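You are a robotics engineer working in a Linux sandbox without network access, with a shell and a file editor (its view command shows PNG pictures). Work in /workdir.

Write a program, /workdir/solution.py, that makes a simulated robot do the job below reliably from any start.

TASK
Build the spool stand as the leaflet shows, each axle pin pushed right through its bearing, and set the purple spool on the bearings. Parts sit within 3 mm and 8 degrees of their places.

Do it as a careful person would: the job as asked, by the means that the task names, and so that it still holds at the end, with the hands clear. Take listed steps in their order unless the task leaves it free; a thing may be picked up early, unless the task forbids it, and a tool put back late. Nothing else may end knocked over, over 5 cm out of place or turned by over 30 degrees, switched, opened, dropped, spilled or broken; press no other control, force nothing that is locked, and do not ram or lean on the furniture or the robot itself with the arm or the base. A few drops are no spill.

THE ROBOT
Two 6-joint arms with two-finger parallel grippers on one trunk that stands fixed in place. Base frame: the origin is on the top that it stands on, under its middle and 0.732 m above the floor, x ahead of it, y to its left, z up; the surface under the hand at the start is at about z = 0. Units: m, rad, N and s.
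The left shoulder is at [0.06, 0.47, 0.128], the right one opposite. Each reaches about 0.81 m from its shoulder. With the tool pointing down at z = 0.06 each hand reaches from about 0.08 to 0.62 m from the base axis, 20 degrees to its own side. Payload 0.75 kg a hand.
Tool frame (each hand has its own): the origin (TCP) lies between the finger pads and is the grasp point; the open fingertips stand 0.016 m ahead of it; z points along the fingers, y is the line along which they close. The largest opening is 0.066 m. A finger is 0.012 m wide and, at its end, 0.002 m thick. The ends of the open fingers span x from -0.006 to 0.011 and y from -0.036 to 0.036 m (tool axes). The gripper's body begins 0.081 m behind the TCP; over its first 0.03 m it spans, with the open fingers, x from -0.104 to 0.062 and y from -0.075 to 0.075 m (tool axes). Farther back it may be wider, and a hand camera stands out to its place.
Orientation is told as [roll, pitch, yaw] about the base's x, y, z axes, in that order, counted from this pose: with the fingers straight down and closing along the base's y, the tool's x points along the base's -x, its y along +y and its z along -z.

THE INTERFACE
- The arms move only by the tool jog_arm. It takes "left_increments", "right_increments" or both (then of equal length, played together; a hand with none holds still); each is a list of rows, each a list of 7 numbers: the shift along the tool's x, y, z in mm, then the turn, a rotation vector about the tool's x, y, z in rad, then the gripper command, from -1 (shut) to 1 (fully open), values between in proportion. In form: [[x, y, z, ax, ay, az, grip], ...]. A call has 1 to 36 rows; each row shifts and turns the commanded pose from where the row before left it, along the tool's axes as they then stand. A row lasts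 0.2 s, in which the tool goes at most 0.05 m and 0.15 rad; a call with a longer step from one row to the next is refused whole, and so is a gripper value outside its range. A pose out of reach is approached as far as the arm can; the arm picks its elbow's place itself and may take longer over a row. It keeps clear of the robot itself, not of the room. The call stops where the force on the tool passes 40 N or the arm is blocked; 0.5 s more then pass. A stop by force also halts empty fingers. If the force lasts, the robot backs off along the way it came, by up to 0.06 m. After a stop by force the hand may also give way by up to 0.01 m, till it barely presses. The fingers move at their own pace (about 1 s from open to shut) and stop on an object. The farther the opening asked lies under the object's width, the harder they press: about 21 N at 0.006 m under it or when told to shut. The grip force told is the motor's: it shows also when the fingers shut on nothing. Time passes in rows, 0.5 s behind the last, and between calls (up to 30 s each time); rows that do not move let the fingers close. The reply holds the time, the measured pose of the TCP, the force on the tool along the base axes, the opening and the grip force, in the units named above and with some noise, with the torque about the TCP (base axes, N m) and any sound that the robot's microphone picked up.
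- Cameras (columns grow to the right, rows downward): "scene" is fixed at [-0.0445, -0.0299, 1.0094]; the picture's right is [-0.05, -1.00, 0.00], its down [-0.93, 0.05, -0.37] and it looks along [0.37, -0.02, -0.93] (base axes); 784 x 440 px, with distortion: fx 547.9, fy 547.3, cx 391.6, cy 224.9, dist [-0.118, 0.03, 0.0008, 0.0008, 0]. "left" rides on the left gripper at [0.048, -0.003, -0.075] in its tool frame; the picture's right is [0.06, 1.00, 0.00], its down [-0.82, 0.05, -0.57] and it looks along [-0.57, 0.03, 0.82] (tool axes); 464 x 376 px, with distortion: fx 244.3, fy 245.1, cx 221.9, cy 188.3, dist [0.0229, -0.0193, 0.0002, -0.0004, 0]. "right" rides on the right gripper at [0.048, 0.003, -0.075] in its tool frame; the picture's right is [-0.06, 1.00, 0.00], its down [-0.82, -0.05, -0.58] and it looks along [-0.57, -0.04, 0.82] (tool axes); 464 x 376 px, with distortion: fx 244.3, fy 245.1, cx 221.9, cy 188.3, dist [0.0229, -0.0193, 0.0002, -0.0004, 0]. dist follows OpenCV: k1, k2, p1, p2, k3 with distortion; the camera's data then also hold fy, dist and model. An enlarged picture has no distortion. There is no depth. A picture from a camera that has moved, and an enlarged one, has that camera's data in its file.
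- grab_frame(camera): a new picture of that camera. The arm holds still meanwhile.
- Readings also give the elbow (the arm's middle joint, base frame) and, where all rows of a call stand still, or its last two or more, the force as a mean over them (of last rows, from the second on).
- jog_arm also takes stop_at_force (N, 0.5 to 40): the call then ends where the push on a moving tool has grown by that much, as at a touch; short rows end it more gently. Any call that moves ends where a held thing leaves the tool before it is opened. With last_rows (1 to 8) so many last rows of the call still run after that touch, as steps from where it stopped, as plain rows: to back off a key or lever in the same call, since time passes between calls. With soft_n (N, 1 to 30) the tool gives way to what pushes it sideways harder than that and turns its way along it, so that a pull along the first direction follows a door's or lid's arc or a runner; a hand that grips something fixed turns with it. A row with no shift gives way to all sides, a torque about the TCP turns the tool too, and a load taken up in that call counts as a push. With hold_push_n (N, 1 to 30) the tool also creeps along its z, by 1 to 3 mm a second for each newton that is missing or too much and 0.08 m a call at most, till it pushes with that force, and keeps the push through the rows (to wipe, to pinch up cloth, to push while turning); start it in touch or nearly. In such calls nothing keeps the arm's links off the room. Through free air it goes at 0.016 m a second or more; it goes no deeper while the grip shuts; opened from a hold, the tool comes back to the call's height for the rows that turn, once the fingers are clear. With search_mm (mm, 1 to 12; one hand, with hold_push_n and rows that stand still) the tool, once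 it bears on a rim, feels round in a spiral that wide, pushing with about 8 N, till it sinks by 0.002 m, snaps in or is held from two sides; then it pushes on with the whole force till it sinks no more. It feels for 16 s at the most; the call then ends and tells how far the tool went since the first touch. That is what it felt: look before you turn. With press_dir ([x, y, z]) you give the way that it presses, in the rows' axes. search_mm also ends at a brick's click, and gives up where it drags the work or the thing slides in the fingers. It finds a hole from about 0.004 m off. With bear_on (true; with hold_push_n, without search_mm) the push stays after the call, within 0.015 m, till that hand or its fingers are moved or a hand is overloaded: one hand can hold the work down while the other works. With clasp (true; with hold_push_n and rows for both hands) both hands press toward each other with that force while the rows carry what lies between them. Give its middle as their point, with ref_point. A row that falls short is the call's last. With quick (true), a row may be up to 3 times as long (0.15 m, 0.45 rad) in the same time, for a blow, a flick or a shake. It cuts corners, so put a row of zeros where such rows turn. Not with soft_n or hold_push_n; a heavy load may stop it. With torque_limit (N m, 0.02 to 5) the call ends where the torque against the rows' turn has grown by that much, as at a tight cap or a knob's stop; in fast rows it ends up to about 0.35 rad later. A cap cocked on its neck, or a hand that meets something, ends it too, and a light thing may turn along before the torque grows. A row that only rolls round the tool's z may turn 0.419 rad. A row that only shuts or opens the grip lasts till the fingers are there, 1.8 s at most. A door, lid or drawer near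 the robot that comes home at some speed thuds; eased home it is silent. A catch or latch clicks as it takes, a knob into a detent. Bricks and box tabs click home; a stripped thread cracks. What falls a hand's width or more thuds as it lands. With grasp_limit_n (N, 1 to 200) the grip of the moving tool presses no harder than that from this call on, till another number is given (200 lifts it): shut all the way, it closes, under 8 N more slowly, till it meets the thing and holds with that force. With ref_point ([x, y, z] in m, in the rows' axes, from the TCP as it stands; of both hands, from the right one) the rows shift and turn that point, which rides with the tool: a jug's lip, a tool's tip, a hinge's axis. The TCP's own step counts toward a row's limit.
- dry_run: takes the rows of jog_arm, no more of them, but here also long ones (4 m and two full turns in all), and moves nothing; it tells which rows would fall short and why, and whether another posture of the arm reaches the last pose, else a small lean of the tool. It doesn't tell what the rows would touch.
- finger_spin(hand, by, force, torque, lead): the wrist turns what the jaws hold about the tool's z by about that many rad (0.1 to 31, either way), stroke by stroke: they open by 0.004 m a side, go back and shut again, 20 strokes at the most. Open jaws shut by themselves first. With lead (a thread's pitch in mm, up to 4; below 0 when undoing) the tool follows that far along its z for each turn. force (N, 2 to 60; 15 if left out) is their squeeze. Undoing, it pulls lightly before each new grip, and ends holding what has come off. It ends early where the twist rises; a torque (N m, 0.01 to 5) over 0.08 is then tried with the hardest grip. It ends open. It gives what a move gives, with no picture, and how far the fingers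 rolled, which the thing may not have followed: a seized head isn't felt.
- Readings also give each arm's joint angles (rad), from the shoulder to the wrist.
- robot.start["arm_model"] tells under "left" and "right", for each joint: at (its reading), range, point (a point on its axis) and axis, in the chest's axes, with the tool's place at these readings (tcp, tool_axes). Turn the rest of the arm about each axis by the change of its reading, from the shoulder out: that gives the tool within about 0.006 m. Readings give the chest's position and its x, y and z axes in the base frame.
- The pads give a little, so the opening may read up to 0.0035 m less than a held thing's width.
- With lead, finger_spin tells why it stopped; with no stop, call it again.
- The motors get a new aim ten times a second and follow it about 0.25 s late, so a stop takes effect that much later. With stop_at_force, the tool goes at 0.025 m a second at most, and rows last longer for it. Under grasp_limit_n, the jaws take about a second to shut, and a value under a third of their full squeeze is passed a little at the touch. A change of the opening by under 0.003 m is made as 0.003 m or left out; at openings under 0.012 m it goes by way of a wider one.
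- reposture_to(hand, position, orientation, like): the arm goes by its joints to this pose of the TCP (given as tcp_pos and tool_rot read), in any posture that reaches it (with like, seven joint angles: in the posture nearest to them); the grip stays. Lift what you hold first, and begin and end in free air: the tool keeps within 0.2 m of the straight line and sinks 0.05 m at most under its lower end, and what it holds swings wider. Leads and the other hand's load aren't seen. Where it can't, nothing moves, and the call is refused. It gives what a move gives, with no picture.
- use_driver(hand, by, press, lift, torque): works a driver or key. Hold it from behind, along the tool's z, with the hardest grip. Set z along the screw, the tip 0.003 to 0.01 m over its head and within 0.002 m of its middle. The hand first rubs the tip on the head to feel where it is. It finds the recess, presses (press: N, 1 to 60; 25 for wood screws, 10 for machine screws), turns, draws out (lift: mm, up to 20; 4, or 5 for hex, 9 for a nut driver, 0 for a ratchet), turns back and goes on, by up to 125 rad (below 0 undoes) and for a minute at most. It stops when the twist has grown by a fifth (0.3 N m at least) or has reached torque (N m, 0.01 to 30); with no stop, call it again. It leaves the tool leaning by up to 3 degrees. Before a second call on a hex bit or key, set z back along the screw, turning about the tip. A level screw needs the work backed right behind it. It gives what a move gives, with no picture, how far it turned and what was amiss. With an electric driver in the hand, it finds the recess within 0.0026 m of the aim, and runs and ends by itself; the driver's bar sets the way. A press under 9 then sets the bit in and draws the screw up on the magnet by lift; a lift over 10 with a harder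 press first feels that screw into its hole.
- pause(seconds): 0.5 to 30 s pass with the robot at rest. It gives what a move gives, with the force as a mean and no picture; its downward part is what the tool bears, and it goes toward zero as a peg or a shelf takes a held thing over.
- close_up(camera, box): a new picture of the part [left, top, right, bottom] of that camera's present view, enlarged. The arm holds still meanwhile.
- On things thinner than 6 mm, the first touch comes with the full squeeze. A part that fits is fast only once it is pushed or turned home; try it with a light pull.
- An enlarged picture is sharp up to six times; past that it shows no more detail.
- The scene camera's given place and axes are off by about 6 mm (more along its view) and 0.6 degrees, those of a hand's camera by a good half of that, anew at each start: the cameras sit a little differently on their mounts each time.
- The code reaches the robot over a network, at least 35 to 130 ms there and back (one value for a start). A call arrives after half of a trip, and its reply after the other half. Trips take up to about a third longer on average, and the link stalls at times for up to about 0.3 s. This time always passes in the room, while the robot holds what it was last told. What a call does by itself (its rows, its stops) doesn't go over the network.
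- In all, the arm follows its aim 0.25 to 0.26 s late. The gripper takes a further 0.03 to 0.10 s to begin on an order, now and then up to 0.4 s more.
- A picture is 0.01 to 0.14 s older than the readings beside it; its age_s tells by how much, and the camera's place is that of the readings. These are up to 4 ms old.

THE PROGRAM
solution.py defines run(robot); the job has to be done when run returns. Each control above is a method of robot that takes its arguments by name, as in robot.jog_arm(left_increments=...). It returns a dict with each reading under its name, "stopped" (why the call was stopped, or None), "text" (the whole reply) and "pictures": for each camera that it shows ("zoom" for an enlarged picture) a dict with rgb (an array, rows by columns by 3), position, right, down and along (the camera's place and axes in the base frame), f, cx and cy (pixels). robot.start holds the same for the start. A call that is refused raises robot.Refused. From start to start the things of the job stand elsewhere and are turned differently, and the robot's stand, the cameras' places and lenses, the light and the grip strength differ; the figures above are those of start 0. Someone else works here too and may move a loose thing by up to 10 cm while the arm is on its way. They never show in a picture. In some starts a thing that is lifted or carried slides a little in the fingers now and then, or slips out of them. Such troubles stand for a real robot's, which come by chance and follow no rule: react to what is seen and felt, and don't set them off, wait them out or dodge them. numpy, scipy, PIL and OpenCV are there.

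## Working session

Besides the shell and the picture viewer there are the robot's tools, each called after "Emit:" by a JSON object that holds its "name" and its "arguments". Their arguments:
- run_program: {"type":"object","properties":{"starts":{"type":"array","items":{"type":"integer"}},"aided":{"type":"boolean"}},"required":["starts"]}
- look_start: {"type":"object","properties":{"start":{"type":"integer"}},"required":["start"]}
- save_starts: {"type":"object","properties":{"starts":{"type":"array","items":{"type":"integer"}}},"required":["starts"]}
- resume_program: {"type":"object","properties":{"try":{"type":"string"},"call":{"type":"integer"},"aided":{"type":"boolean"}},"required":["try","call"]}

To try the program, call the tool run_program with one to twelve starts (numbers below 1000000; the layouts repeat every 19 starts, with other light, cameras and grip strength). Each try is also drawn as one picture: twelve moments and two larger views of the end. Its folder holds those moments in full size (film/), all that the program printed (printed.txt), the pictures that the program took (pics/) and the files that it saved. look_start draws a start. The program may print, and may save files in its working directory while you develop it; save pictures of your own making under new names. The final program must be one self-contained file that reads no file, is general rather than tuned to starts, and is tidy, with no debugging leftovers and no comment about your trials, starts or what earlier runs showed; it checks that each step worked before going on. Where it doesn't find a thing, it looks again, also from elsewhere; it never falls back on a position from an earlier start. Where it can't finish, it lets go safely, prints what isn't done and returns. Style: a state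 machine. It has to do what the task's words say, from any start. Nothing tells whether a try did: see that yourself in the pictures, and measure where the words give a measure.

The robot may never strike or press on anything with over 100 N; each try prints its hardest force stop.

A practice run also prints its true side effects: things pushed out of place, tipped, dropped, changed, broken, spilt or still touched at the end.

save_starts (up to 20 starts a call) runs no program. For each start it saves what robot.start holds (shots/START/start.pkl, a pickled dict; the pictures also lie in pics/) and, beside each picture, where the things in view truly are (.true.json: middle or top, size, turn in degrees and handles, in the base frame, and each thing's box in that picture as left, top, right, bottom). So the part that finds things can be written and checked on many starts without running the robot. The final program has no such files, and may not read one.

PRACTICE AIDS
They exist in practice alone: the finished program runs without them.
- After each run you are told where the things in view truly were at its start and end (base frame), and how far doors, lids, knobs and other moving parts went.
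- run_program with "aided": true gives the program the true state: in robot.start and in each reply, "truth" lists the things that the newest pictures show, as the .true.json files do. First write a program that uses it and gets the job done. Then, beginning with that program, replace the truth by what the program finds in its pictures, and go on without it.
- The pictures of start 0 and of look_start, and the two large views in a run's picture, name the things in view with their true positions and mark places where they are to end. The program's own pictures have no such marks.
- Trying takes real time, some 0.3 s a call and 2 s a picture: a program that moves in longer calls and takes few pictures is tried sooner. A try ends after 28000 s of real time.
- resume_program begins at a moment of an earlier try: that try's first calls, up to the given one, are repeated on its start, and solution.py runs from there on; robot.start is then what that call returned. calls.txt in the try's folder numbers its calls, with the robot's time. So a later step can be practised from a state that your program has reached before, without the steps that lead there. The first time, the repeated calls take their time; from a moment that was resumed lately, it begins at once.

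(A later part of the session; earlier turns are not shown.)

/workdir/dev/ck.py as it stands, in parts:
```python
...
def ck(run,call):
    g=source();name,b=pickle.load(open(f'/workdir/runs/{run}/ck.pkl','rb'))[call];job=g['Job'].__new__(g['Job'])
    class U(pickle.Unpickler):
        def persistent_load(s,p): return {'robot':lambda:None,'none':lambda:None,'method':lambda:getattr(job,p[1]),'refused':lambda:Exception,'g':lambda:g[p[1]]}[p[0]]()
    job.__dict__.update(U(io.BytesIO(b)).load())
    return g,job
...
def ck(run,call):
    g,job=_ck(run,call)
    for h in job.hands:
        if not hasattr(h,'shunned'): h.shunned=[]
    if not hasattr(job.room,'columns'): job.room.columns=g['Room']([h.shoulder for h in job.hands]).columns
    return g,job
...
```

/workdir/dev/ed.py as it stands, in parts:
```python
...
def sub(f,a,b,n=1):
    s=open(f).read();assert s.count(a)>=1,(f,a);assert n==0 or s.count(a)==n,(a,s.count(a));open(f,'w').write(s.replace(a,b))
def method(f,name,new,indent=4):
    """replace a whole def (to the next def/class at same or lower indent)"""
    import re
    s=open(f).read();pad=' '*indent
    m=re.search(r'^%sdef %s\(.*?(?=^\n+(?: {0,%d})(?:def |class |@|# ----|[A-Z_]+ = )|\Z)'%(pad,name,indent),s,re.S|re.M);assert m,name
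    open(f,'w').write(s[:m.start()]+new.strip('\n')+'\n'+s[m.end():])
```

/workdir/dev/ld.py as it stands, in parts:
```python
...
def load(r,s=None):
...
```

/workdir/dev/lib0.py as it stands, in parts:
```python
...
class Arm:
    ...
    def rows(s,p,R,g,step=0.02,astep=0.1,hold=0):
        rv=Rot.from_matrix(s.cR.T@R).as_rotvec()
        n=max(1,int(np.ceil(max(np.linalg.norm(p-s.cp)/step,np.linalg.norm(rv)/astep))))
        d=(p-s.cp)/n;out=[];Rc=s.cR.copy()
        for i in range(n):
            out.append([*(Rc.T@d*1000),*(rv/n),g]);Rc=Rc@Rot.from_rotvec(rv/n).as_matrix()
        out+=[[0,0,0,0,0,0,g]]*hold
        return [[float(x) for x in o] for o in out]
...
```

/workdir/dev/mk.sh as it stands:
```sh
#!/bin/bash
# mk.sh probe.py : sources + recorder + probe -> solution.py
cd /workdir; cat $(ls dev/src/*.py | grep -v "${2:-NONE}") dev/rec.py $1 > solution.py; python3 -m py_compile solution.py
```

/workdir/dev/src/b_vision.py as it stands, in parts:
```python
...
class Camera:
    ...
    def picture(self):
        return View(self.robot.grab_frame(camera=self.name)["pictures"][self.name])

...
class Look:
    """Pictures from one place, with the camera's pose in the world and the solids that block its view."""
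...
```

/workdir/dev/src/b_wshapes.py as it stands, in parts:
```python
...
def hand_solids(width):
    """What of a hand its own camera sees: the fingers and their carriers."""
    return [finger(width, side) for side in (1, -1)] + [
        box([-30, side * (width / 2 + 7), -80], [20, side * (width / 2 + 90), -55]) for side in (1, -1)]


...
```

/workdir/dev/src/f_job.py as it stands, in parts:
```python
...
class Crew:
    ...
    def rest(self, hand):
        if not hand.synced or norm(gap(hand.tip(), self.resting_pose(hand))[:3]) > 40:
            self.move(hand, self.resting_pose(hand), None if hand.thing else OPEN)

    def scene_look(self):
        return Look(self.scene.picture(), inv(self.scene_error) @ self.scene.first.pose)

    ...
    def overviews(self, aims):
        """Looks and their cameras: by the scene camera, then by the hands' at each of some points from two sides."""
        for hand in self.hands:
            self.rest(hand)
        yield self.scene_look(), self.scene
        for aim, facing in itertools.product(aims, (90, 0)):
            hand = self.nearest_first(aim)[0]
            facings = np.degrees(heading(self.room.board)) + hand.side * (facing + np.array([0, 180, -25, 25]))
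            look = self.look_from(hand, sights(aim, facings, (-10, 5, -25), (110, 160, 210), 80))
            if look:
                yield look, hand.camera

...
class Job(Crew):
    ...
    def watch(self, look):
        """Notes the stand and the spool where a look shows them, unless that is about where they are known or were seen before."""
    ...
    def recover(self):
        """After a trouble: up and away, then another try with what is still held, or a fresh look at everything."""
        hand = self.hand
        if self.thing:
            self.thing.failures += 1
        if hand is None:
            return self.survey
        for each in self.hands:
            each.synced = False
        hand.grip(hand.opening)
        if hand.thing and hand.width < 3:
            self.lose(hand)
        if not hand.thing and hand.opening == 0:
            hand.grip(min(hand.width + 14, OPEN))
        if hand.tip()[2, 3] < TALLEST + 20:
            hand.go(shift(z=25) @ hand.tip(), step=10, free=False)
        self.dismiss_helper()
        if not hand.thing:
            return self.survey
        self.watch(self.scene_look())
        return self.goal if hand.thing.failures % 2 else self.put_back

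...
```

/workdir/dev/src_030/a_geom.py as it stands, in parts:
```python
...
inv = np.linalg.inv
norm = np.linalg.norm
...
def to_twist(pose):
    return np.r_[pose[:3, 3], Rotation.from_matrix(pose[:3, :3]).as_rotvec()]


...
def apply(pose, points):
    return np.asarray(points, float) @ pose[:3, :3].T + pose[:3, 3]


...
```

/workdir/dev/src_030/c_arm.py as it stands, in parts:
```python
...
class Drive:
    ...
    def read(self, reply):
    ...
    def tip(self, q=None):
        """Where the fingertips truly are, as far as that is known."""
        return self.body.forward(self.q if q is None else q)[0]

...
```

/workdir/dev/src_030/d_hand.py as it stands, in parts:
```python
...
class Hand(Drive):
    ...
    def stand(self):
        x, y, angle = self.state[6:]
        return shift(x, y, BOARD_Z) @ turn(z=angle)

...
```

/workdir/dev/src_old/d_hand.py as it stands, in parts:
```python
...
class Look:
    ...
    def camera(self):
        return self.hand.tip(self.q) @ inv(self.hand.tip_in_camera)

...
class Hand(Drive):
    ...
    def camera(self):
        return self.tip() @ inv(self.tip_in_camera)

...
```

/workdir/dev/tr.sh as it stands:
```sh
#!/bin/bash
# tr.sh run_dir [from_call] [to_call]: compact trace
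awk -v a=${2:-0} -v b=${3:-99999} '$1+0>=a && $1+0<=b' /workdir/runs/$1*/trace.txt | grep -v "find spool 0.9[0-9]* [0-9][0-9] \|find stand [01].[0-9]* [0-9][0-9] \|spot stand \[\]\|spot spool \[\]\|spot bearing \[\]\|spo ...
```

```bash
cd /workdir; cat dev/src/b_vision.py; cat dev/rec.py
```

```text
# ---------------------------------------------------------------- pictures

def ramp(x, low, high):
    return np.clip((x - low) / (high - low), 0, 1)


COLOURS = {
    "teal": lambda r, g, b: ramp(g - r, 0.16, 0.32) * ramp(b - g, 0.35, 0.2),
    "yellow": lambda r, g, b: ramp(g - b, 0.14, 0.4) * ramp(g - r, 0.2, 0.08) * ramp(g - r, -0.55, -0.4),
    "purple": lambda r, g, b: ramp(b - g, 0.25, 0.45) * ramp(r - g, -0.05, 0.1),
    "red": lambda r, g, b: ramp(r - g, 0.3, 0.6) * ramp(r - b, 0.15, 0.4),
    "dark": lambda r, g, b: 5.6 - (r + g + b) / 3,
}


class View:
    """A picture with its camera."""

    def __init__(self, picture):
        self.rgb = np.asarray(picture["rgb"])
        self.height, self.width = self.rgb.shape[:2]
        self.focal = np.array([picture["f"], picture.get("fy", picture["f"])])
        self.centre = np.array([picture["cx"], picture["cy"]])
        self.dist = np.array(picture.get("dist", np.zeros(5)), float)
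        self.pose = pose_of([picture["right"], picture["down"], picture["along"]], np.array(picture["position"]) * 1e3)
        self.tone = cv2.GaussianBlur(np.sqrt(self.rgb.astype(np.float32) + 4), (0, 0), 0.7)
        self.logs = np.log(cv2.GaussianBlur(self.rgb.astype(np.float32), (0, 0), 1.0) + 12)
        self.maps = {}

    def colour(self, name):
        """How much each pixel is of a colour, from 0 to 1."""
        if name not in self.maps:
            self.maps[name] = COLOURS[name](*np.moveaxis(self.logs, 2, 0)).astype(np.float32)
        return self.maps[name]

    def project(self, points):
        k1, k2, p1, p2 = self.dist[:4]
        x, y = (points[:, :2] / np.maximum(points[:, 2:], 3)).T
        r = np.minimum(x * x + y * y, 2)
        gain = 1 + k1 * r + k2 * r * r
        return np.c_[x * gain + 2 * p1 * x * y + p2 * (r + 2 * x * x),
                     y * gain + 2 * p2 * x * y + p1 * (r + 2 * y * y)] * self.focal + self.centre

    def rays(self, pixels):
        matrix = np.array([[self.focal[0], 0, self.centre[0]], [0, self.focal[1], self.centre[1]], [0, 0, 1]])
        flat = cv2.undistortPoints(np.array(pixels, float).reshape(-1, 1, 2), matrix, self.dist)[:, 0]
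        return np.c_[flat, np.ones(len(flat))]

    def on_level(self, pixels, camera, z):
        """Where the rays of these pixels meet the level z, for a camera at that pose."""
        rays = self.rays(pixels) @ camera[:3, :3].T
        return camera[:3, 3] + rays * ((z - camera[2, 3]) / np.minimum(rays[:, 2:], -1e-3))

    def shows(self, pixels, border=3):
        return np.all((pixels > border) & (pixels < np.array([self.width, self.height]) - 1 - border), axis=1)

    def mask(self, solids, grow=0):
        """The pixels covered by convex solids, each given by its corners in the camera's frame."""
        mask = np.zeros((self.height, self.width), np.uint8)
        for corners in solids:
            if corners[:, 2].max() > 3:
                pixels = np.clip(self.project(corners), -2e4, 2e4)
                cv2.fillConvexPoly(mask, cv2.convexHull(np.rint(pixels * 8).astype(np.int32)), 1, cv2.LINE_8, 3)
        if grow:
            size = 2 * abs(grow) + 1
            mask = (cv2.dilate if grow > 0 else cv2.erode)(mask, cv2.getStructuringElement(cv2.MORPH_ELLIPSE, (size, size)))
        return mask > 0

    def at(self, image, pixels):
        columns, rows = np.rint(pixels).astype(int).T
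        return image[np.clip(rows, 0, self.height - 1), np.clip(columns, 0, self.width - 1)]

    def patches(self, colour, hidden, join):
        """A mask for each patch of a colour; bits that lie within join pixels of each other count as one."""
        mask = (self.colour(colour) > 0.5) & ~hidden
        count, labels = cv2.connectedComponents(cv2.dilate(mask.astype(np.uint8), np.ones((join, join))))
        sizes = np.bincount(labels[mask], minlength=count)
        return [mask & (labels == i) for i in np.argsort(-sizes)[:40] if sizes[i] >= 12]

    def across(self, image, pixels, normals, reach):
        """The image's values along each normal, averaged a little along the edge."""
        line = pixels[:, None] + np.arange(-reach, reach + 1)[:, None] * normals[:, None]
        along = np.c_[-normals[:, 1], normals[:, 0]][:, None]
        return np.mean([cv2.remap(image, (line + k * along).astype(np.float32), None, cv2.INTER_LINEAR,
                                  borderMode=cv2.BORDER_REPLICATE) for k in (-2, -1, 0, 1, 2)], axis=0)

    def seek_edges(self, pixels, normals, outer, shape, reach):
        """Along each normal: how far off the likeliest edge of a shape is, and how clear it is."""
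        tone = self.across(self.tone, pixels, normals, reach + 2)
        slope = norm(tone[:, 2:] - tone[:, :-2], axis=2)
        before, middle, after = slope[:, :-2], slope[:, 1:-1], slope[:, 2:]
        share = self.across(self.colour(shape.colour), pixels, normals, reach + 3)
        inside, outside = share[:, :-6], share[:, 6:]
        within = ramp(np.maximum(inside, outside), 0.3, 0.6) if shape.one_coloured else 1.0
        fitting = np.where(outer[:, None], ramp(inside - outside, 0.08, 0.4), within)
        offsets = np.arange(-reach, reach + 1)
        clear = fitting * ramp(middle, 0.12, 1.0) * (middle >= before) * (middle > after)
        score = clear * np.sqrt(middle) * np.exp(-(offsets / (0.8 * reach)) ** 2)
        best = (np.arange(len(pixels)), score.argmax(1))
        fine = 0.5 * (before[best] - after[best]) / np.minimum(before[best] - 2 * middle[best] + after[best], -1e-6)
        return offsets[best[1]] + np.clip(fine, -0.5, 0.5), clear[best]


class Camera:
    """One of the robot's cameras."""

    def __init__(self, robot, name):
        self.robot, self.name = robot, name
        self.first = View(robot.start["pictures"][name])

    def picture(self):
        return View(self.robot.grab_frame(camera=self.name)["pictures"][self.name])

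    def enlarged(self, points, margin):
        """An enlarged picture of some points of the camera's frame, with a margin in mm round them."""
        pixels, size = self.first.project(points), np.array([self.first.width, self.first.height])
        room = margin * self.first.focal[0] / max(points[:, 2].mean(), 20)
        low, high = np.maximum(pixels.min(0) - room, 0), np.minimum(pixels.max(0) + room, size)
        half = size / 2 * np.clip(((high - low) / size).max(), 1 / 6, 1)
        middle = np.clip((low + high) / 2, half, size - half)
        frame = np.rint(np.r_[middle - half, middle + half]).astype(int).tolist()
        return View(self.robot.close_up(camera=self.name, box=frame)["pictures"]["zoom"])


def middle_of(mask):
    moments = cv2.moments(mask.view(np.uint8), True)
    return np.array([moments["m10"], moments["m01"]]) / max(moments["m00"], 1)


def rim_of(view, corners, pose, spacing=4.0):
    """Points along a convex solid's outline: in its own frame, in the picture, and their outward normals there."""
    pixels = view.project(apply(pose, corners))
    first = cv2.convexHull(pixels.astype(np.float32), returnPoints=False)[:, 0]
    second = np.roll(first, -1)
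    lengths = np.minimum(norm(pixels[second] - pixels[first], axis=1), 900)
    ends = np.cumsum(lengths)
    marks = np.arange(spacing / 2, ends[-1], spacing)
    side = np.searchsorted(ends, marks)
    part = ((ends[side] - marks) / lengths[side])[:, None]
    points = corners[first[side]] * part + corners[second[side]] * (1 - part)
    way = unit(pixels[second[side]] - pixels[first[side]])
    return points, view.project(apply(pose, points)), np.c_[way[:, 1], -way[:, 0]]


class Shape:
    """A thing known by its colour, made of convex solids; the camera follows the outline of that colour, then all its edges.

    rests are the poses in which it can lie on a level, and usable picks the outline's points that count.
    guises are the ways it may look: as it is, or with a part of it hidden in a fixture.
    """

    one_coloured = True

    def __init__(self, colour, solids, rests=(), usable=None):
        self.colour, self.solids, self.rests, self.usable = colour, solids, rests, usable
        self.guises = [self]

    def placed(self, pose):
        return [apply(pose, corners) for corners in self.solids]

    def distance(self, points):
        """How far points of its own frame lie from the thing, taken as a cylinder."""
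        corners = np.vstack(self.solids)
        radius = norm(corners[:, ::2], axis=1).max()
        return box_distance(np.c_[norm(points[:, ::2], axis=1), points[:, 1]],
                            [-radius, corners[:, 1].min()], [radius, corners[:, 1].max()])

    def parts(self, eye):
        """The solids that show the colour to that eye, and those of another colour that stand in front of them."""
        return self.solids, []

    def region(self, view, pose):
        shown, covered = (view.mask([apply(pose, c) for c in solids]) for solids in self.parts(inv(pose)[:3, 3]))
        return shown & ~covered

    def outline(self, view, pose):
        """Points of the outline in the thing's frame, with outward normals in the picture."""
        solids, covers = self.parts(inv(pose)[:3, 3])
        placed, points, normals = [apply(pose, corners) for corners in solids + covers], [], []
        for i, corners in enumerate(solids + covers):
            own, pixels, out = rim_of(view, corners, pose)
            beside = view.at(view.mask(placed[:i] + placed[i + 1:]), pixels + 2 * out)
            keep, sign = (~beside, 1) if i < len(solids) else (beside, -1)
            points.append(own[keep])
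            normals.append(sign * out[keep])
        points, normals = np.vstack(points), np.vstack(normals)
        keep = self.usable(points) if self.usable else np.ones(len(points), bool)
        return points[keep], normals[keep], np.ones(keep.sum(), bool)

    edges = outline


class Fit:
    """Where a thing is in a camera's frame, and how well the picture bears that out."""

    def __init__(self, pose, support=0.0, count=0, covariance=None):
        self.pose, self.support, self.count, self.covariance = pose, support, count, covariance


def track(views, shape, pose, sigmas, reaches, blockers=(), expected=None):
    """Fits a shape's pose to the edges in pictures taken from one place.

    sigmas tell how far the pose may stray from the expected one, along and about the thing's own axes;
    reaches are the search widths of the rounds, in mm; blockers are solids that may hide the thing.
    """
    expected = pose if expected is None else expected
    blocked = [view.mask(blockers, 3 + int(view.focal[0] / 300)) for view in views]
    prior = 1 / np.r_[sigmas, 0.4]
    nudges = [from_twist(twist) for twist in np.diag([1e-2] * 3 + [1e-4] * 3)]
    swell, fit = 0.0, Fit(pose)
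    for reach_mm in reaches:
        found = []
        for view, hidden in zip(views, blocked):
            points, normals, outer = (shape.outline if reach_mm > 2 else shape.edges)(view, pose)
            pixels = view.project(apply(pose, points))
            keep = view.shows(pixels) & ~view.at(hidden, pixels) & (apply(pose, points)[:, 2] > 20)
            if keep.sum() < 5:
                continue
            points, normals, outer, pixels = points[keep], normals[keep], outer[keep], pixels[keep]
            scale = view.focal[0] / np.median(apply(pose, points)[:, 2])
            reach = int(np.clip(reach_mm * scale, 3, 60))
            offsets, clear = view.seek_edges(pixels, normals, outer, shape, reach)
            edges = pixels + offsets[:, None] * normals
            clear = clear * view.shows(edges) * ~view.at(hidden, edges)
            found.append((view, points, normals, outer, edges, clear, max(0.45, reach / 8), max(1.2, 0.35 * scale)))
        if not found:
            return Fit(pose)

        def misses(trial):
            return np.concatenate([((f[0].project(apply(trial, f[1])) - f[4]) * f[2]).sum(1) for f in found])

        outer, clear = (np.concatenate([f[k] for f in found]) for k in (3, 5))
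        noise, allowed = (np.concatenate([np.full(len(f[1]), f[k]) for f in found]) for k in (6, 7))
        for widening in (4, 2, 1):
            miss = misses(pose)
            jacobian = np.c_[np.transpose([misses(pose @ n) - miss for n in nudges]) / ([1e-2] * 3 + [1e-4] * 3), outer]
            miss = miss + swell * outer
            weight = clear / (1 + (miss / (noise * widening)) ** 2) / (3 * noise) ** 2
            information = (jacobian.T * weight) @ jacobian + np.diag(prior ** 2)
            strayed = np.r_[to_twist(inv(expected) @ pose), swell]
            step = -np.linalg.solve(information, jacobian.T @ (weight * miss) + prior ** 2 * strayed)
            pose, swell = pose @ from_twist(step[:6]), swell + step[6]
        agrees = (np.abs(misses(pose) + swell * outer) < allowed) & (clear > 0.05)
        fit = Fit(pose, agrees[outer].mean() if outer.any() else 0.0, int(agrees.sum()), inv(information)[:6, :6])
    return fit


def slide(view, shape, pose, reach, blockers=()):
    """Shifts a pose across the line of sight, by up to reach, to where the shape covers its colour best."""
    pixels = int(min(reach * view.focal[0] / pose[2, 3], 200))
    small = max(1, pixels // 20)
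    region = shape.region(view, pose)
    stencil = 2.0 * region - cv2.dilate(region.view(np.uint8), np.ones((5 + 4 * small,) * 2))
    evidence = (2 * view.colour(shape.colour) - 1) * ~view.mask(blockers, 2)
    stencil, evidence = (cv2.resize(a.astype(np.float32), None, fx=1 / small, fy=1 / small, interpolation=cv2.INTER_AREA)
                         for a in (stencil, evidence))
    score = cv2.matchTemplate(np.pad(evidence, pixels // small), stencil, cv2.TM_CCORR)
    moved = (np.array(cv2.minMaxLoc(score)[3]) - pixels // small) * small
    return shift(*moved / view.focal * pose[2, 3]) @ pose



def resting(pose, across, up, tilt, spin):
    """Sigmas along and about a thing's own axes, from those along and about the level's."""
    share = pose[:3, :3].T ** 2
    return np.sqrt(np.r_[share @ np.square([across, across, up]), share @ np.square([tilt, tilt, spin])])


class Look:
    """Pictures from one place, with the camera's pose in the world and the solids that block its view."""

    def __init__(self, view, camera, blockers=()):
        self.view, self.views, self.camera, self.blockers = view, [view], camera, list(blockers)

    def blocked_by(self, solids):
        return self.blockers + [apply(inv(self.camera), corners) for corners in solids]

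    def find(self, shape, place, sigmas, reaches, sweep=0, hidden_by=()):
        """Fits a shape that is expected at a place of the world, after a sweep over that many mm round it."""
        expected, blockers = inv(self.camera) @ place, self.blocked_by(hidden_by)
        first = slide(self.view, shape, expected, sweep, blockers) if sweep else expected
        fit = track(self.views, shape, first, sigmas, reaches, blockers, expected)
        fit.place = self.camera @ fit.pose
        return fit

    def spot(self, shape, level, least=0.5, heights=(0,)):
        """The places of all things of a shape, the best match first.

        level gives the ground's height at a point, or None; a thing may rest at any of the heights above that.
        """
        view, hidden, found = self.view, self.view.mask(self.blockers, 3), []
        for patch in view.patches(shape.colour, hidden, 5):
            matches = [self.match(guise, shift(z=height) @ rest, patch, hidden, level, 1 - height / 200)
                       for guise in shape.guises for rest in guise.rests for height in heights]
            found.append(max(matches, key=lambda match: match[0]))
        return [place for overlap, place in sorted(found, key=lambda match: -match[0]) if overlap > least]

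    def match(self, shape, rest, patch, hidden, level, likelihood):
        """Lays a shape, resting in a given way, over a patch; tells how well the two overlap, and where it is then."""
        view, middle = self.view, middle_of(patch)
        ground = level(view.on_level([middle], self.camera, rest[2, 3])[0])
        if ground is None:
            return 0.0, None
        height = ground + rest[2, 3]
        aim = view.on_level([middle], self.camera, height)[0]
        place = shift(aim[0], aim[1], ground) @ rest
        for _ in range(3):
            region = shape.region(view, inv(self.camera) @ place) & ~hidden
            if not 0.2 < np.count_nonzero(region) / np.count_nonzero(patch) < 5:
                return 0.0, None
            place = shift(*aim - view.on_level([middle_of(region)], self.camera, height)[0]) @ place
        in_sight = view.shows(view.project(apply(inv(self.camera), place[None, :3, 3])))[0]
        return likelihood * in_sight * np.count_nonzero(region & patch) / np.count_nonzero(region | patch), place

    def sees(self, points, hidden_by=(), border=3):
        """Which of some points of the world the first picture shows, and their pixels."""
        points = apply(inv(self.camera), points)
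        pixels = self.view.project(points)
        seen = self.view.shows(pixels, border) & (points[:, 2] > 0.7 * norm(points[:, :2], axis=1))
        return seen & ~self.view.at(self.view.mask(self.blocked_by(hidden_by), 4), pixels), pixels

    def closer(self, camera, point, margin):
        """An enlarged look at a point of the world and so many mm round it."""
        return Look(camera.enlarged(apply(inv(self.camera), [point]), margin), self.camera, self.blockers)

    def tiles(self, camera, points):
        """Enlarged looks that between them show those of the points that are in sight, the first points first."""
        points = points[self.sees(points)[0]]
        while len(points):
            tile = self.closer(camera, points[0], 80)
            yield tile
            points = points[1:][~tile.sees(points[1:], border=15)[0]]

    def top_view(self, points, hidden_by=(), colour=None):
        """The brightness as a logarithm, or the share of a colour, at a grid of points of the world; nan where they are not seen."""
        seen, pixels = self.sees(points.reshape(-1, 3), hidden_by)
        image = self.view.colour(colour) if colour else self.view.logs.mean(2)
        return np.where(seen, self.view.at(image, pixels), np.nan).reshape(points.shape[:2])


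def grid(half_x, half_y, step):
    """Points of a level sheet round the origin, as rows by columns by 3."""
    x, y = np.meshgrid(*(np.arange(-(half // step), half // step + 1) * step for half in (half_x, half_y)), indexing="ij")
    return np.stack([x, y, 0 * x], axis=2).astype(float)


def inside(points, half_x, half_y):
    return (np.abs(points[..., 0]) <= half_x) & (np.abs(points[..., 1]) <= half_y)


def correlate(evidence, stencil):
    """At each point of a grid, the evidence under a stencil as a share of the stencil's positive weight."""
    stencil = stencil.astype(np.float32) / stencil[stencil > 0].sum()
    return cv2.filter2D(np.nan_to_num(evidence).astype(np.float32), -1, stencil.astype(np.float32), borderType=cv2.BORDER_CONSTANT)


def best_place(score, points):
    """The best score on a grid of points, and that point."""
    return score.max(), points.reshape(-1, 3)[score.argmax()]

# ======== dev recorder
import pickle as _pk, time as _tm
np.set_printoptions(precision=2,suppress=True,linewidth=170)
class Rec:
    def __init__(s,robot):
        s._r=robot;s.start=robot.start;s.Refused=robot.Refused;s.log=[];s.n=0;s.last=robot.start
    def __getattr__(s,k):
        f=getattr(s._r,k)
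        def g(**kw):
            r=f(**kw);s.n+=1
            d={a:b for a,b in r.items() if a!='pictures'}
            d['pictures']={c:{a:b for a,b in p.items() if a!='rgb'} for c,p in r.get('pictures',{}).items()}
            s.log.append((s.n,k,kw,d));s.last=r
            return r
        return g
    def save(s):
        _pk.dump((dict(s.start,pictures={c:{a:b for a,b in p.items() if a!='rgb'} for c,p in s.start['pictures'].items()}),s.log),open('rec.pkl','wb'))
```

```bash
cd /workdir; cat dev/ld.py; cat dev/ed.py; ls runs | tail -15; cat > /tmp/bias.py <<'E'
import sys,glob,pickle,numpy as np
from scipy.spatial.transform import Rotation as R
np.set_printoptions(precision=2,suppress=True,linewidth=170)
D=R.from_euler('y',np.pi).as_matrix()
for d in sorted(glob.glob('/workdir/runs/035_*')):
    st,log=pickle.load(open(d+'/rec.pkl','rb'))
    for h in('left','right'):
        last=st;rows=[]
        for n,k,kw,r in [(0,'grab_frame',{'camera':h},st)]+log:
            if h+'_tcp_pos' in r and (h+'_increments' in kw or kw.get('hand')==h): last=r
            if k=='grab_frame' and kw['camera']==h:
                p=r['pictures'][h]
                Rt=R.from_euler('xyz',last[h+'_tool_rot']).as_matrix()@D
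                Rc=np.array([p['right'],p['down'],p['along']]).T
                rows.append((n,Rt,np.array(p['position'])*1e3-np.array(last[h+'_tcp_pos'])*1e3,R.from_matrix(Rt.T@Rc)))
        A=np.vstack([np.c_[np.eye(3),r[1]] for r in rows]);y=np.concatenate([r[2] for r in rows])
        x=np.linalg.lstsq(A,y,rcond=None)[0];e=np.linalg.norm((y-A@x).reshape(-1,3),axis=1)
        m=R.concatenate([r[3] for r in rows]);ang=np.degrees((m.mean().inv()*m).magnitude())
        print(d[-9:],h,len(rows),'b',x[:3],'m',x[3:],'res med %.2f max %.2f at %d'%(np.median(e),e.max(),rows[e.argmax()][0]),'ang med %.2f max %.2f'%(np.median(ang),ang.max()))
E
python /tmp/bias.py
```

```text
import pickle,glob,os,sys,numpy as np
from PIL import Image
np.set_printoptions(precision=2,suppress=True,linewidth=170)
def rundir(r,s=None):
    return sorted(glob.glob(f'/workdir/runs/{int(r):03d}_start{"*" if s is None else s}'))[0]
def load(r,s=None):
    d=rundir(r,s);st,log=pickle.load(open(d+'/rec.pkl','rb'))
    fs=[f for f in sorted(glob.glob(d+'/pics/*.png'),key=lambda f:int(os.path.basename(f).split('_')[0])) if not os.path.basename(f).startswith('000')]
    pics=[];last=st
    n=sum(len(e[3]['pictures']) for e in log);fs=fs[len(fs)-n:]
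    for e in log:
        if 't' in e[3]: last=e[3]
        for c,p in e[3]['pictures'].items():
            p['file']=fs[len(pics)];p['call']=e[0];p['camera']=e[2].get('camera');p['last']=last;p['truth']=e[3].get('truth');p['zoom']=c=='zoom';pics.append(p)
    return st,log,pics
def rgb(p):
    p['rgb']=np.asarray(Image.open(p['file']).convert('RGB'));return p
def sheet(ims,out,cols=4,w=None,labels=None):
    from PIL import ImageDraw
    ims=[Image.fromarray(i) for i in ims]
    if w: ims=[im.resize((w,int(im.height*w/im.width)),Image.LANCZOS) for im in ims]
    cw=max(i.width for i in ims);ch=max(i.height for i in ims)
    W=Image.new('RGB',(cw*cols,ch*((len(ims)+cols-1)//cols)))
    for i,im in enumerate(ims):
        if labels: ImageDraw.Draw(im).text((3,3),str(labels[i]),fill=(255,0,0))
        W.paste(im,((i%cols)*cw,(i//cols)*ch))
    W.save(out)
def source(*names):
    g={}
    for f in sorted(glob.glob('/workdir/dev/src/*.py')):
        if not names or os.path.basename(f)[0] in names: exec(compile(open(f).read(),f,'exec'),g)
    return g
if __name__=='__main__':
    # ld.py run start cols width idx...
    st,log,P=load(sys.argv[1],sys.argv[2]);ii=[int(a) for a in sys.argv[5:]] or range(len(P))
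    sheet([rgb(P[i])['rgb'] for i in ii],'/tmp/a.png',int(sys.argv[3]),int(sys.argv[4]) or None,[f"{i} c{P[i]['call']} {P[i]['camera']}" for i in ii])
V='/workdir/dev/src/b_vision.py';S='/workdir/dev/src/b_wshapes.py';J='/workdir/dev/src/f_job.py';R='/workdir/dev/src/e_room.py';A='/workdir/dev/src/c_arm.py';H='/workdir/dev/src/d_hand.py';G='/workdir/dev/src/a_geom.py';D='/workdir/dev/dbg.py'
def sub(f,a,b,n=1):
    s=open(f).read();assert s.count(a)>=1,(f,a);assert n==0 or s.count(a)==n,(a,s.count(a));open(f,'w').write(s.replace(a,b))
def method(f,name,new,indent=4):
    """replace a whole def (to the next def/class at same or lower indent)"""
    import re
    s=open(f).read();pad=' '*indent
    m=re.search(r'^%sdef %s\(.*?(?=^\n+(?: {0,%d})(?:def |class |@|# ----|[A-Z_]+ = )|\Z)'%(pad,name,indent),s,re.S|re.M);assert m,name
    open(f,'w').write(s[:m.start()]+new.strip('\n')+'\n'+s[m.end():])
032_start48
032_start49
032_start50
035_start201
035_start202
035_start204
035_start206
035_start207
035_start209
035_start214
035_start220
035_start221
035_start233
035_start236
035_start45
_start201 left 48 b [-0.37  0.06 -0.82] m [ 48.17  -2.85 -75.28] res med 0.32 max 0.82 at 420 ang med 0.10 max 0.30
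_start201 right 26 b [-0.38  0.57 -0.01] m [ 47.97   2.85 -74.79] res med 0.21 max 0.61 at 210 ang med 0.08 max 0.19
_start202 left 41 b [-0.01 -0.52 -1.4 ] m [ 48.28  -2.64 -75.7 ] res med 0.43 max 1.49 at 379 ang med 0.07 max 0.30
_start202 right 27 b [-0.94 -0.2   0.33] m [ 48.     2.9  -74.41] res med 0.25 max 0.61 at 222 ang med 0.06 max 0.18
_start204 left 45 b [ 0.51  0.57 -0.24] m [ 47.98  -2.8  -74.68] res med 0.27 max 0.86 at 380 ang med 0.07 max 0.19
_start204 right 22 b [ 1.04 -0.06  0.11] m [ 47.97   2.85 -74.67] res med 0.24 max 0.47 at 10 ang med 0.06 max 0.14
_start206 left 60 b [0.3  0.67 0.18] m [ 46.29  -2.78 -72.09] res med 0.24 max 1.28 at 464 ang med 0.06 max 0.15
_start206 right 25 b [1.02 0.25 0.15] m [ 47.92   2.87 -74.55] res med 0.26 max 0.39 at 175 ang med 0.05 max 0.11
_start207 left 50 b [ 0.09  0.63 -0.15] m [ 48.    -2.95 -74.71] res med 0.33 max 1.85 at 438 ang med 0.07 max 0.18
_start207 right 24 b [ 0.78  0.45 -0.01] m [ 48.     2.84 -74.72] res med 0.26 max 0.45 at 38 ang med 0.08 max 0.19
_start209 left 55 b [-0.46  0.43  0.36] m [ 47.93  -2.98 -74.16] res med 0.33 max 1.09 at 581 ang med 0.10 max 0.18
_start209 right 31 b [0.15 0.76 0.18] m [ 47.94   2.82 -74.55] res med 0.27 max 0.60 at 406 ang med 0.08 max 0.18
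_start214 left 41 b [-0.71 -0.14  0.12] m [ 47.92  -2.84 -74.39] res med 0.28 max 1.26 at 333 ang med 0.08 max 0.28
_start214 right 23 b [-0.99  0.52  0.75] m [ 47.94   3.02 -74.  ] res med 0.28 max 0.53 at 277 ang med 0.05 max 0.16
_start220 left 54 b [-0.02 -0.52  0.02] m [ 47.98  -3.05 -74.51] res med 0.35 max 1.95 at 482 ang med 0.16 max 0.24
_start220 right 25 b [-0.5  -0.79  0.37] m [ 48.     2.85 -74.33] res med 0.25 max 0.68 at 13 ang med 0.15 max 0.27
_start221 left 38 b [ 0.63 -0.34 -0.45] m [ 48.06  -2.72 -74.89] res med 0.33 max 0.82 at 351 ang med 0.09 max 0.20
_start221 right 25 b [-0.08 -0.91  0.29] m [ 48.01   2.94 -74.43] res med 0.28 max 0.56 at 133 ang med 0.08 max 0.14
_start233 left 42 b [0.44 0.19 0.29] m [ 47.83  -2.88 -74.29] res med 0.32 max 1.30 at 376 ang med 0.08 max 0.24
_start233 right 24 b [ 0.7  -0.35  0.28] m [ 47.92   2.85 -74.44] res med 0.22 max 0.50 at 320 ang med 0.07 max 0.11
_start236 left 40 b [-0.71  0.07  0.57] m [ 47.73  -3.   -74.04] res med 0.36 max 2.56 at 392 ang med 0.14 max 0.43
_start236 right 30 b [-0.34  0.74  0.07] m [ 47.96   2.87 -74.67] res med 0.26 max 0.47 at 157 ang med 0.11 max 0.21
5_start45 left 45 b [-0.22  0.49  0.32] m [ 47.77  -2.87 -74.29] res med 0.32 max 1.48 at 386 ang med 0.08 max 0.15
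5_start45 right 25 b [0.41 0.73 0.15] m [ 47.9    2.84 -74.62] res med 0.24 max 0.49 at 288 ang med 0.08 max 0.18
```

```bash
cd /workdir; cp -r dev/src dev/src_035; cat > /tmp/e.py <<'E'
import sys;sys.path.insert(0,'/workdir/dev')
from ed import *
method(H,'look','''
    def look(self):
        self.read(self.robot.pause(seconds=0.5))
        look = Look(self.camera.picture(), self.tip() @ inv(self.tip_in_camera),
                    [apply(self.tip_in_camera, solid) for solid in hand_solids(self.width)])
        look.q = self.q
        return look
''')
E
python /tmp/e.py; cat dev/ck.py; dev/tr.sh 035_start220 235 275 | cut -c1-200
```

```text
# offline restore of a checkpoint: from ck import *; g,job=ck('015_start9',308)
import sys;sys.path.insert(0,'/workdir/dev')
from ld import *
import io
def ck(run,call):
    g=source();name,b=pickle.load(open(f'/workdir/runs/{run}/ck.pkl','rb'))[call];job=g['Job'].__new__(g['Job'])
    class U(pickle.Unpickler):
        def persistent_load(s,p): return {'robot':lambda:None,'none':lambda:None,'method':lambda:getattr(job,p[1]),'refused':lambda:Exception,'g':lambda:g[p[1]]}[p[0]]()
    job.__dict__.update(U(io.BytesIO(b)).load())
    return g,job
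_ck=ck
def ck(run,call):
    g,job=_ck(run,call)
    for h in job.hands:
        if not hasattr(h,'shunned'): h.shunned=[]
    if not hasattr(job.room,'columns'): job.room.columns=g['Room']([h.shoulder for h in job.hands]).columns
    return g,job
_ck2=ck
def ck(run,call):
    g,job=_ck2(run,call)
    for t in job.room.things()+[h.thing for h in job.hands if h.thing]:
        if not hasattr(t,'glimpsed'): t.glimpsed=t.place
    return g,job
239 SEARCH left t 
241 spot pin [(268, 94, 17, -165)]
242 LOCATE left t 
245 spot pin [(269, 95, 17, -105)]
245 find pin 1.0 177 at [269.1 95.4 17.2 0.2 1.3 -98 ] moved [-0.2 0.2 0.6 -0.8 0.9 7 ]
246 LOCATE left t 
250 spot pin [(268, 93, 17, -105)]
250 find pin 1.0 179 at [268.2 93.5 17.1 -0.3 0.6 -98 ] moved [-0.2 0.1 0.5 -0.6 0.1 7 ]
250 GRASP left t 
253 settle True [-0.9 0.3 0.4 -0.1 0 -0 ] q [1.12 0.39 1.73 -0.09 1.01 -2.16]
254 grip 0 -> 14.1
255 go [0.2 1.1 1.5 0.1 -0.1 0.1] w 14.1 [5.7 -12.2 0.2]
255 RELAY left t 448.7
255 !! Trouble('no free place to lay the part down')
255 RECOVER left t 448.7
256 grip 0 -> 14.1
257 go [0.7 0.4 0.9 0.1 -0.1 0.1] w 14.1 [2.7 -6.5 0.3]
258 RELAY left t 
258 !! Trouble('no free place to lay the part down')
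258 RECOVER left t 
259 grip 0 -> 14.1
260 go [0.7 -0.2 0.9 0.1 -0.1 0.1] w 14.1 [0 -0.7 -1 ]
261 PUT_BACK left t 
266 settle True [0.7 0.5 0.6 0.5 0 0.1] q [1.12 0.35 1.72 -0.08 1.04 -2.17]
267 go [1.3 -0.4 -0.8 0.2 -0 0 ] w 14.1 [-4 7.4 -2.5]
268 grip 32 -> 32.0
269 SURVEY left t 513.5
272 LOCATE left t 
275 spot pin [(317, 207, 17, -90)]
275 find pin 0.99 180 at [317.1 207.5 17.8 -0.5 0.3 -89.4] moved [-0.1 0.1 1.2 -0.5 -0.1 0.6]
275 GRASP left t 
```

```bash
cd /workdir; dev/tr.sh 035_start206 125 165 | cut -c1-200; cat dev/pc.py
```

```text
125 find spool 1.0 47 at [376.5 -240.2 79 0 -0 -71.3] moved [-0.5 0.4 0 0 0 -1.3]
125 SEARCH left t 
127 rack [435.9 246.63 9 ]
128 spot pin [(320, 266, 17, -90), (321, 318, 17, -90), (320, 162, 17, -90), (321, 214, 17, -90)]
129 find spool 1.0 47 at [376.5 -240.1 79 0 0 -71.3] moved [-0.3 0.4 0 0 0 -1.3]
129 LOCATE left t 
132 spot pin [(318, 161, 17, -90)]
132 find pin 1.0 179 at [318.3 160.6 17.3 -0.6 -0.2 -90 ] moved [-0 0.1 0.7 -0.3 -0.5 0.1]
132 GRASP left t 
135 settle True [0.1 0.2 -0.3 -0.1 -0.1 -0 ] q [0.88 0.3 1.85 0.05 0.98 -2.28]
136 grip 0 -> 14.0
137 go [0.1 -0.1 -0.3 -0.1 -0.2 0.1] w 14.0 [2.2 -5.4 -0.7]
137 RELAY left t 209.2
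141 settle True [0.8 0.1 -0.6 0.2 -0.2 0 ] q [1.16 0.75 1.02 0.05 1.36 2.71]
142 go [-0.3 2.2 -6.4 0.5 0.1 0 ] w 14.0 [-9.2 19.1 -1.9]
143 grip 32 -> 31.8
145 find spool 1.0 47 at [376.5 -240.1 79 0 0 -71.2] moved [-0.6 0.4 0 0 0 -1.2]
145 LOCATE right t 
156 find spool 1.0 47 at [376.7 -240.1 79 0 -0 -71.1] moved [-0.5 0.4 0 0 -0 -1.1]
156 SEARCH right t 
158 spot pin [(293, -106, 17, 180), (320, 266, 17, -90), (321, 318, 17, -90), (320, 214, 17, -90)]
159 find spool 1.0 47 at [376.5 -240.2 79 0 -0 -71.3] moved [-0.4 0.4 -0 0 -0 -1.3]
159 LOCATE right t 
162 spot pin [(295, -107, 17, 180)]
162 find pin 1.0 181 at [295 -107.3 17.2 1.7 1.2 -178.8] moved [-0 0 0.7 -0.8 1.1 1.2]
162 GRASP right t 
165 settle True [0.2 0.2 -0.1 0.3 -0 0.1] q [1 0.44 1.64 0.02 1.08 -0.57]
# pc.py run start cols width call...  -> sheet of the pictures of those calls
import sys;sys.path.insert(0,'dev')
from ld import *
st,log,P=load(sys.argv[1],sys.argv[2]);cs=[int(a) for a in sys.argv[5:]];Q=[p for c in cs for p in P if p['call']==c]
sheet([rgb(p)['rgb'] for p in Q],'/tmp/a.png',int(sys.argv[3]),int(sys.argv[4]) or None,[f"c{p['call']} {p['camera']}" for p in Q])
```

```bash
cd /workdir; export OMP_NUM_THREADS=1; dev/tr.sh 035_start220 195 240 | cut -c1-160; cat > /tmp/t.py <<'E'
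import sys;sys.path.insert(0,'/workdir/dev')
from ck import *
g,job=ck('035_start206',137)
globals().update(g)
st,log,P=load(35,206)
print('stand',to_twist(job.room.stand.place),'board',to_twist(job.room.board))
for e in log[136:144]:
    r=e[3]
    if 'left_tcp_pos' in r: print(e[0],e[1],np.array(r['left_tcp_pos'])*1e3,r['left_tool_rot'],r['left_wrist_force'],r['left_width'])
g2,j2=ck('035_start206',145)
print([to_twist(t.place) for t in j2.room.loose])
E
python /tmp/t.py; python dev/pc.py 35 206 2 784 129 145 148 156
```

```text
195 go [-0.8 0.2 -1.3 0.4 0.2 -0.1] w 0.0 [1.4 -3.1 -1.7]
196 bear [-6.3 6.3 13.6] [-6.21, 5.44, 13.7] [400.4 12.1 15.7]
196 INSERT_PIN right t 353.5
199 find pin 0.97 152 at [400.6 -90.8 29.9 -0 0.5 0.8] moved [0.1 0.8 1.4 0 0 -0 ]
199 find stand 0.89 268 at [360.9 -28.8 8.8 -0.5 -0.1 0.9] moved [-2.9 0.4 -0.2 -0.5 -0.1 0.1]
199 pin in hand [-0.1 -9.1 -4.4] tip at hole [2.8 -14.6 2.6] [0.5 0.6 -0.1]
202 settle True [-0.1 0.1 -0.3 -0.4 -0.2 -0 ] q [0.83 0.63 1.27 0.05 1.23 2.37]
204 find pin 0.98 153 at [398.5 -80.1 27.4 0.1 0.2 1 ] moved [-0 -0 0 0.3 -0.1 0 ]
204 find stand 0.88 401 at [361.9 -28.6 8.8 -0 0.2 0.8] moved [0.7 -0.1 -0.2 -0 0.2 -0.1]
204 pin in hand [-0.1 -9.1 -4.4] tip at hole [-0.2 -3.8 0.9] [0.2 -0.1 0.2]
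211 settle False [-0.4 0.5 -1.3 0.1 0.1 -0.2] q [0.82 0.63 1.26 0.04 1.25 2.37]
213 find pin 0.97 152 at [398.7 -80.1 27.6 -0.1 0.2 0.9] moved [0 0 -0 -0.1 -0.1 -0 ]
213 find stand 0.9 368 at [361.6 -28.5 8.5 -0.7 0 0.7] moved [-0.2 0 -0.5 -0.7 0 -0.1]
213 pin in hand [-0.1 -9.1 -4.4] tip at hole [0.3 -4.1 0.8] [0.6 0.2 0.2]
214 go [-0.5 0.4 0 0.1 0 -0.1] w 14.1 [5.8 6 0.3]
214 settle True [-0.5 0.4 0 0.1 0 -0.1] q [0.84 0.65 1.22 0.04 1.27 2.39]
216 find pin 1.0 112 at [399.1 -74.1 27 -1.6 0.1 0.9] moved [-0 0.1 0.2 -0.8 -0.1 0 ]
216 find stand 0.92 471 at [362.2 -28.4 9 0.2 0.2 0.8] moved [0.3 -0.2 -0 0.2 0.2 0 ]
216 pin in hand [-0.1 -9.2 -4.7] tip at hole [0.2 2 -0.1] [-1.7 -0 0.1]
218 find stand 1.0 294 at [361.8 -28.3 8.5 0.1 0.1 0.8] moved [-0.3 0.1 -0.5 0.1 0.1 0 ]
220 grip 26 -> 25.9
222 bear [8 -8.4 -0.7] [8.48, -8.45, -0.3] [401 11.7 16 ]
224 CHECK_PIN right t 389.5
226 find stand 0.98 361 at [362.6 -26.4 8.9 -0.1 0.2 0.7] moved [0.9 1.9 -0.1 -0.1 0.2 -0.1]
227 find head 1.0 202 at [399.9 -57.1 26.7 -0.5 10.9 0.7] moved [0.9 0.4 -0 -0.4 10.8 0 ]
227 find head 1.0 146 at [399.9 -57.1 26.3 -0.7 -5.4 0.6] moved [0.8 0.3 -0.7 -0.7 9.4 -0 ]
227 find head 1.0 201 at [399.9 -57.1 26.6 -0.6 11 0.7] moved [0.9 0.3 0.1 -0.4 -4.2 -0 ]
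228 LOCATE left t 
239 SEARCH left t 
stand [365.16  22.87   9.     0.     0.     0.01] board [371.9   26.63   9.     0.     0.     0.  ]
137 jog_arm [308.1 159.6  53.8] [0.03, -0.03, -3.135] [2.2, -5.4, -0.7] 0.014
138 jog_arm [271.6 -28.7  85.8] [0.037, 0.033, 1.424] [-11.0, 23.5, -4.4] 0.014
139 jog_arm [268.8 -32.9  52.4] [0.038, 0.032, 1.564] [-8.9, 17.7, -3.2] 0.014
140 jog_arm [268.5 -32.3  50.1] [0.04, 0.03, 1.564] [5.8, -11.3, 1.9] 0.014
141 jog_arm [268.  -32.4  48.2] [0.043, 0.028, 1.564] [3.2, -10.0, 2.2] 0.014
142 jog_arm [269.1 -34.4  37. ] [0.038, 0.033, 1.566] [-9.2, 19.1, -1.9] 0.014
143 jog_arm [270.2 -34.4  36.5] [0.033, 0.035, 1.564] [-0.1, -1.6, 2.6] 0.0318
144 jog_arm [270.9 -35.3  59.5] [0.035, 0.035, 1.56] [7.9, -18.4, 2.2] 0.0318
[array([320.48, 266.05,  16.57,  -0.  ,  -0.  ,  -1.57]), array([320.95, 318.29,  16.57,  -0.  ,  -0.  ,  -1.57]), array([320.78, 214.04,  16.57,  -0.  ,  -0.  ,  -1.57]), array([267.9 , -41.37,  16.57,   0.  ,   0.  ,   3.14])]
```

View /tmp/a.png

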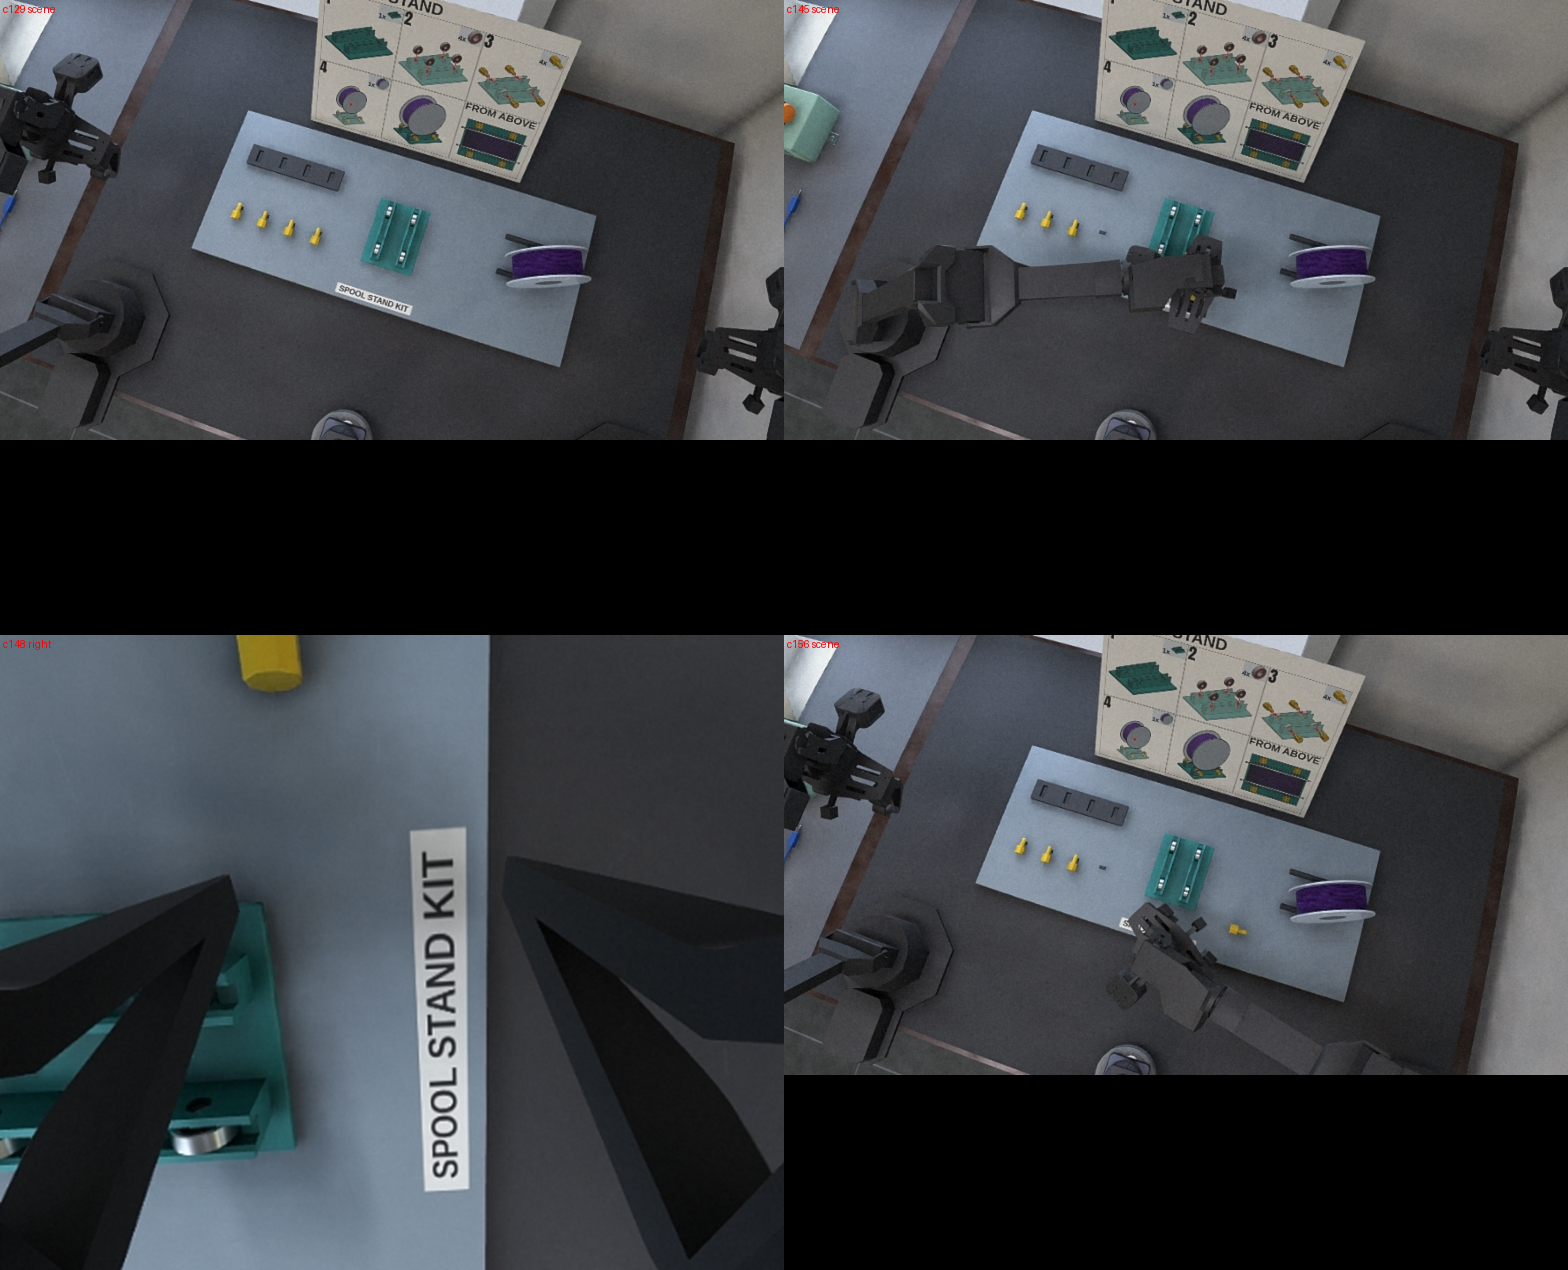

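```bash
cd /workdir; export OMP_NUM_THREADS=1; python dev/pc.py 35 220 1 784 246; cat > /tmp/e.py <<'E'
import sys;sys.path.insert(0,'/workdir/dev')
from ed import *
sub(J,'''        self.watch(self.scene_look())
        return self.goal if''','''        self.rest(hand)
        self.overview = self.scene_look()
        self.watch(self.overview)
        return self.goal if''')
E
python /tmp/e.py; dev/mk.sh dev/dbg.py
```

```text
(no output)
```

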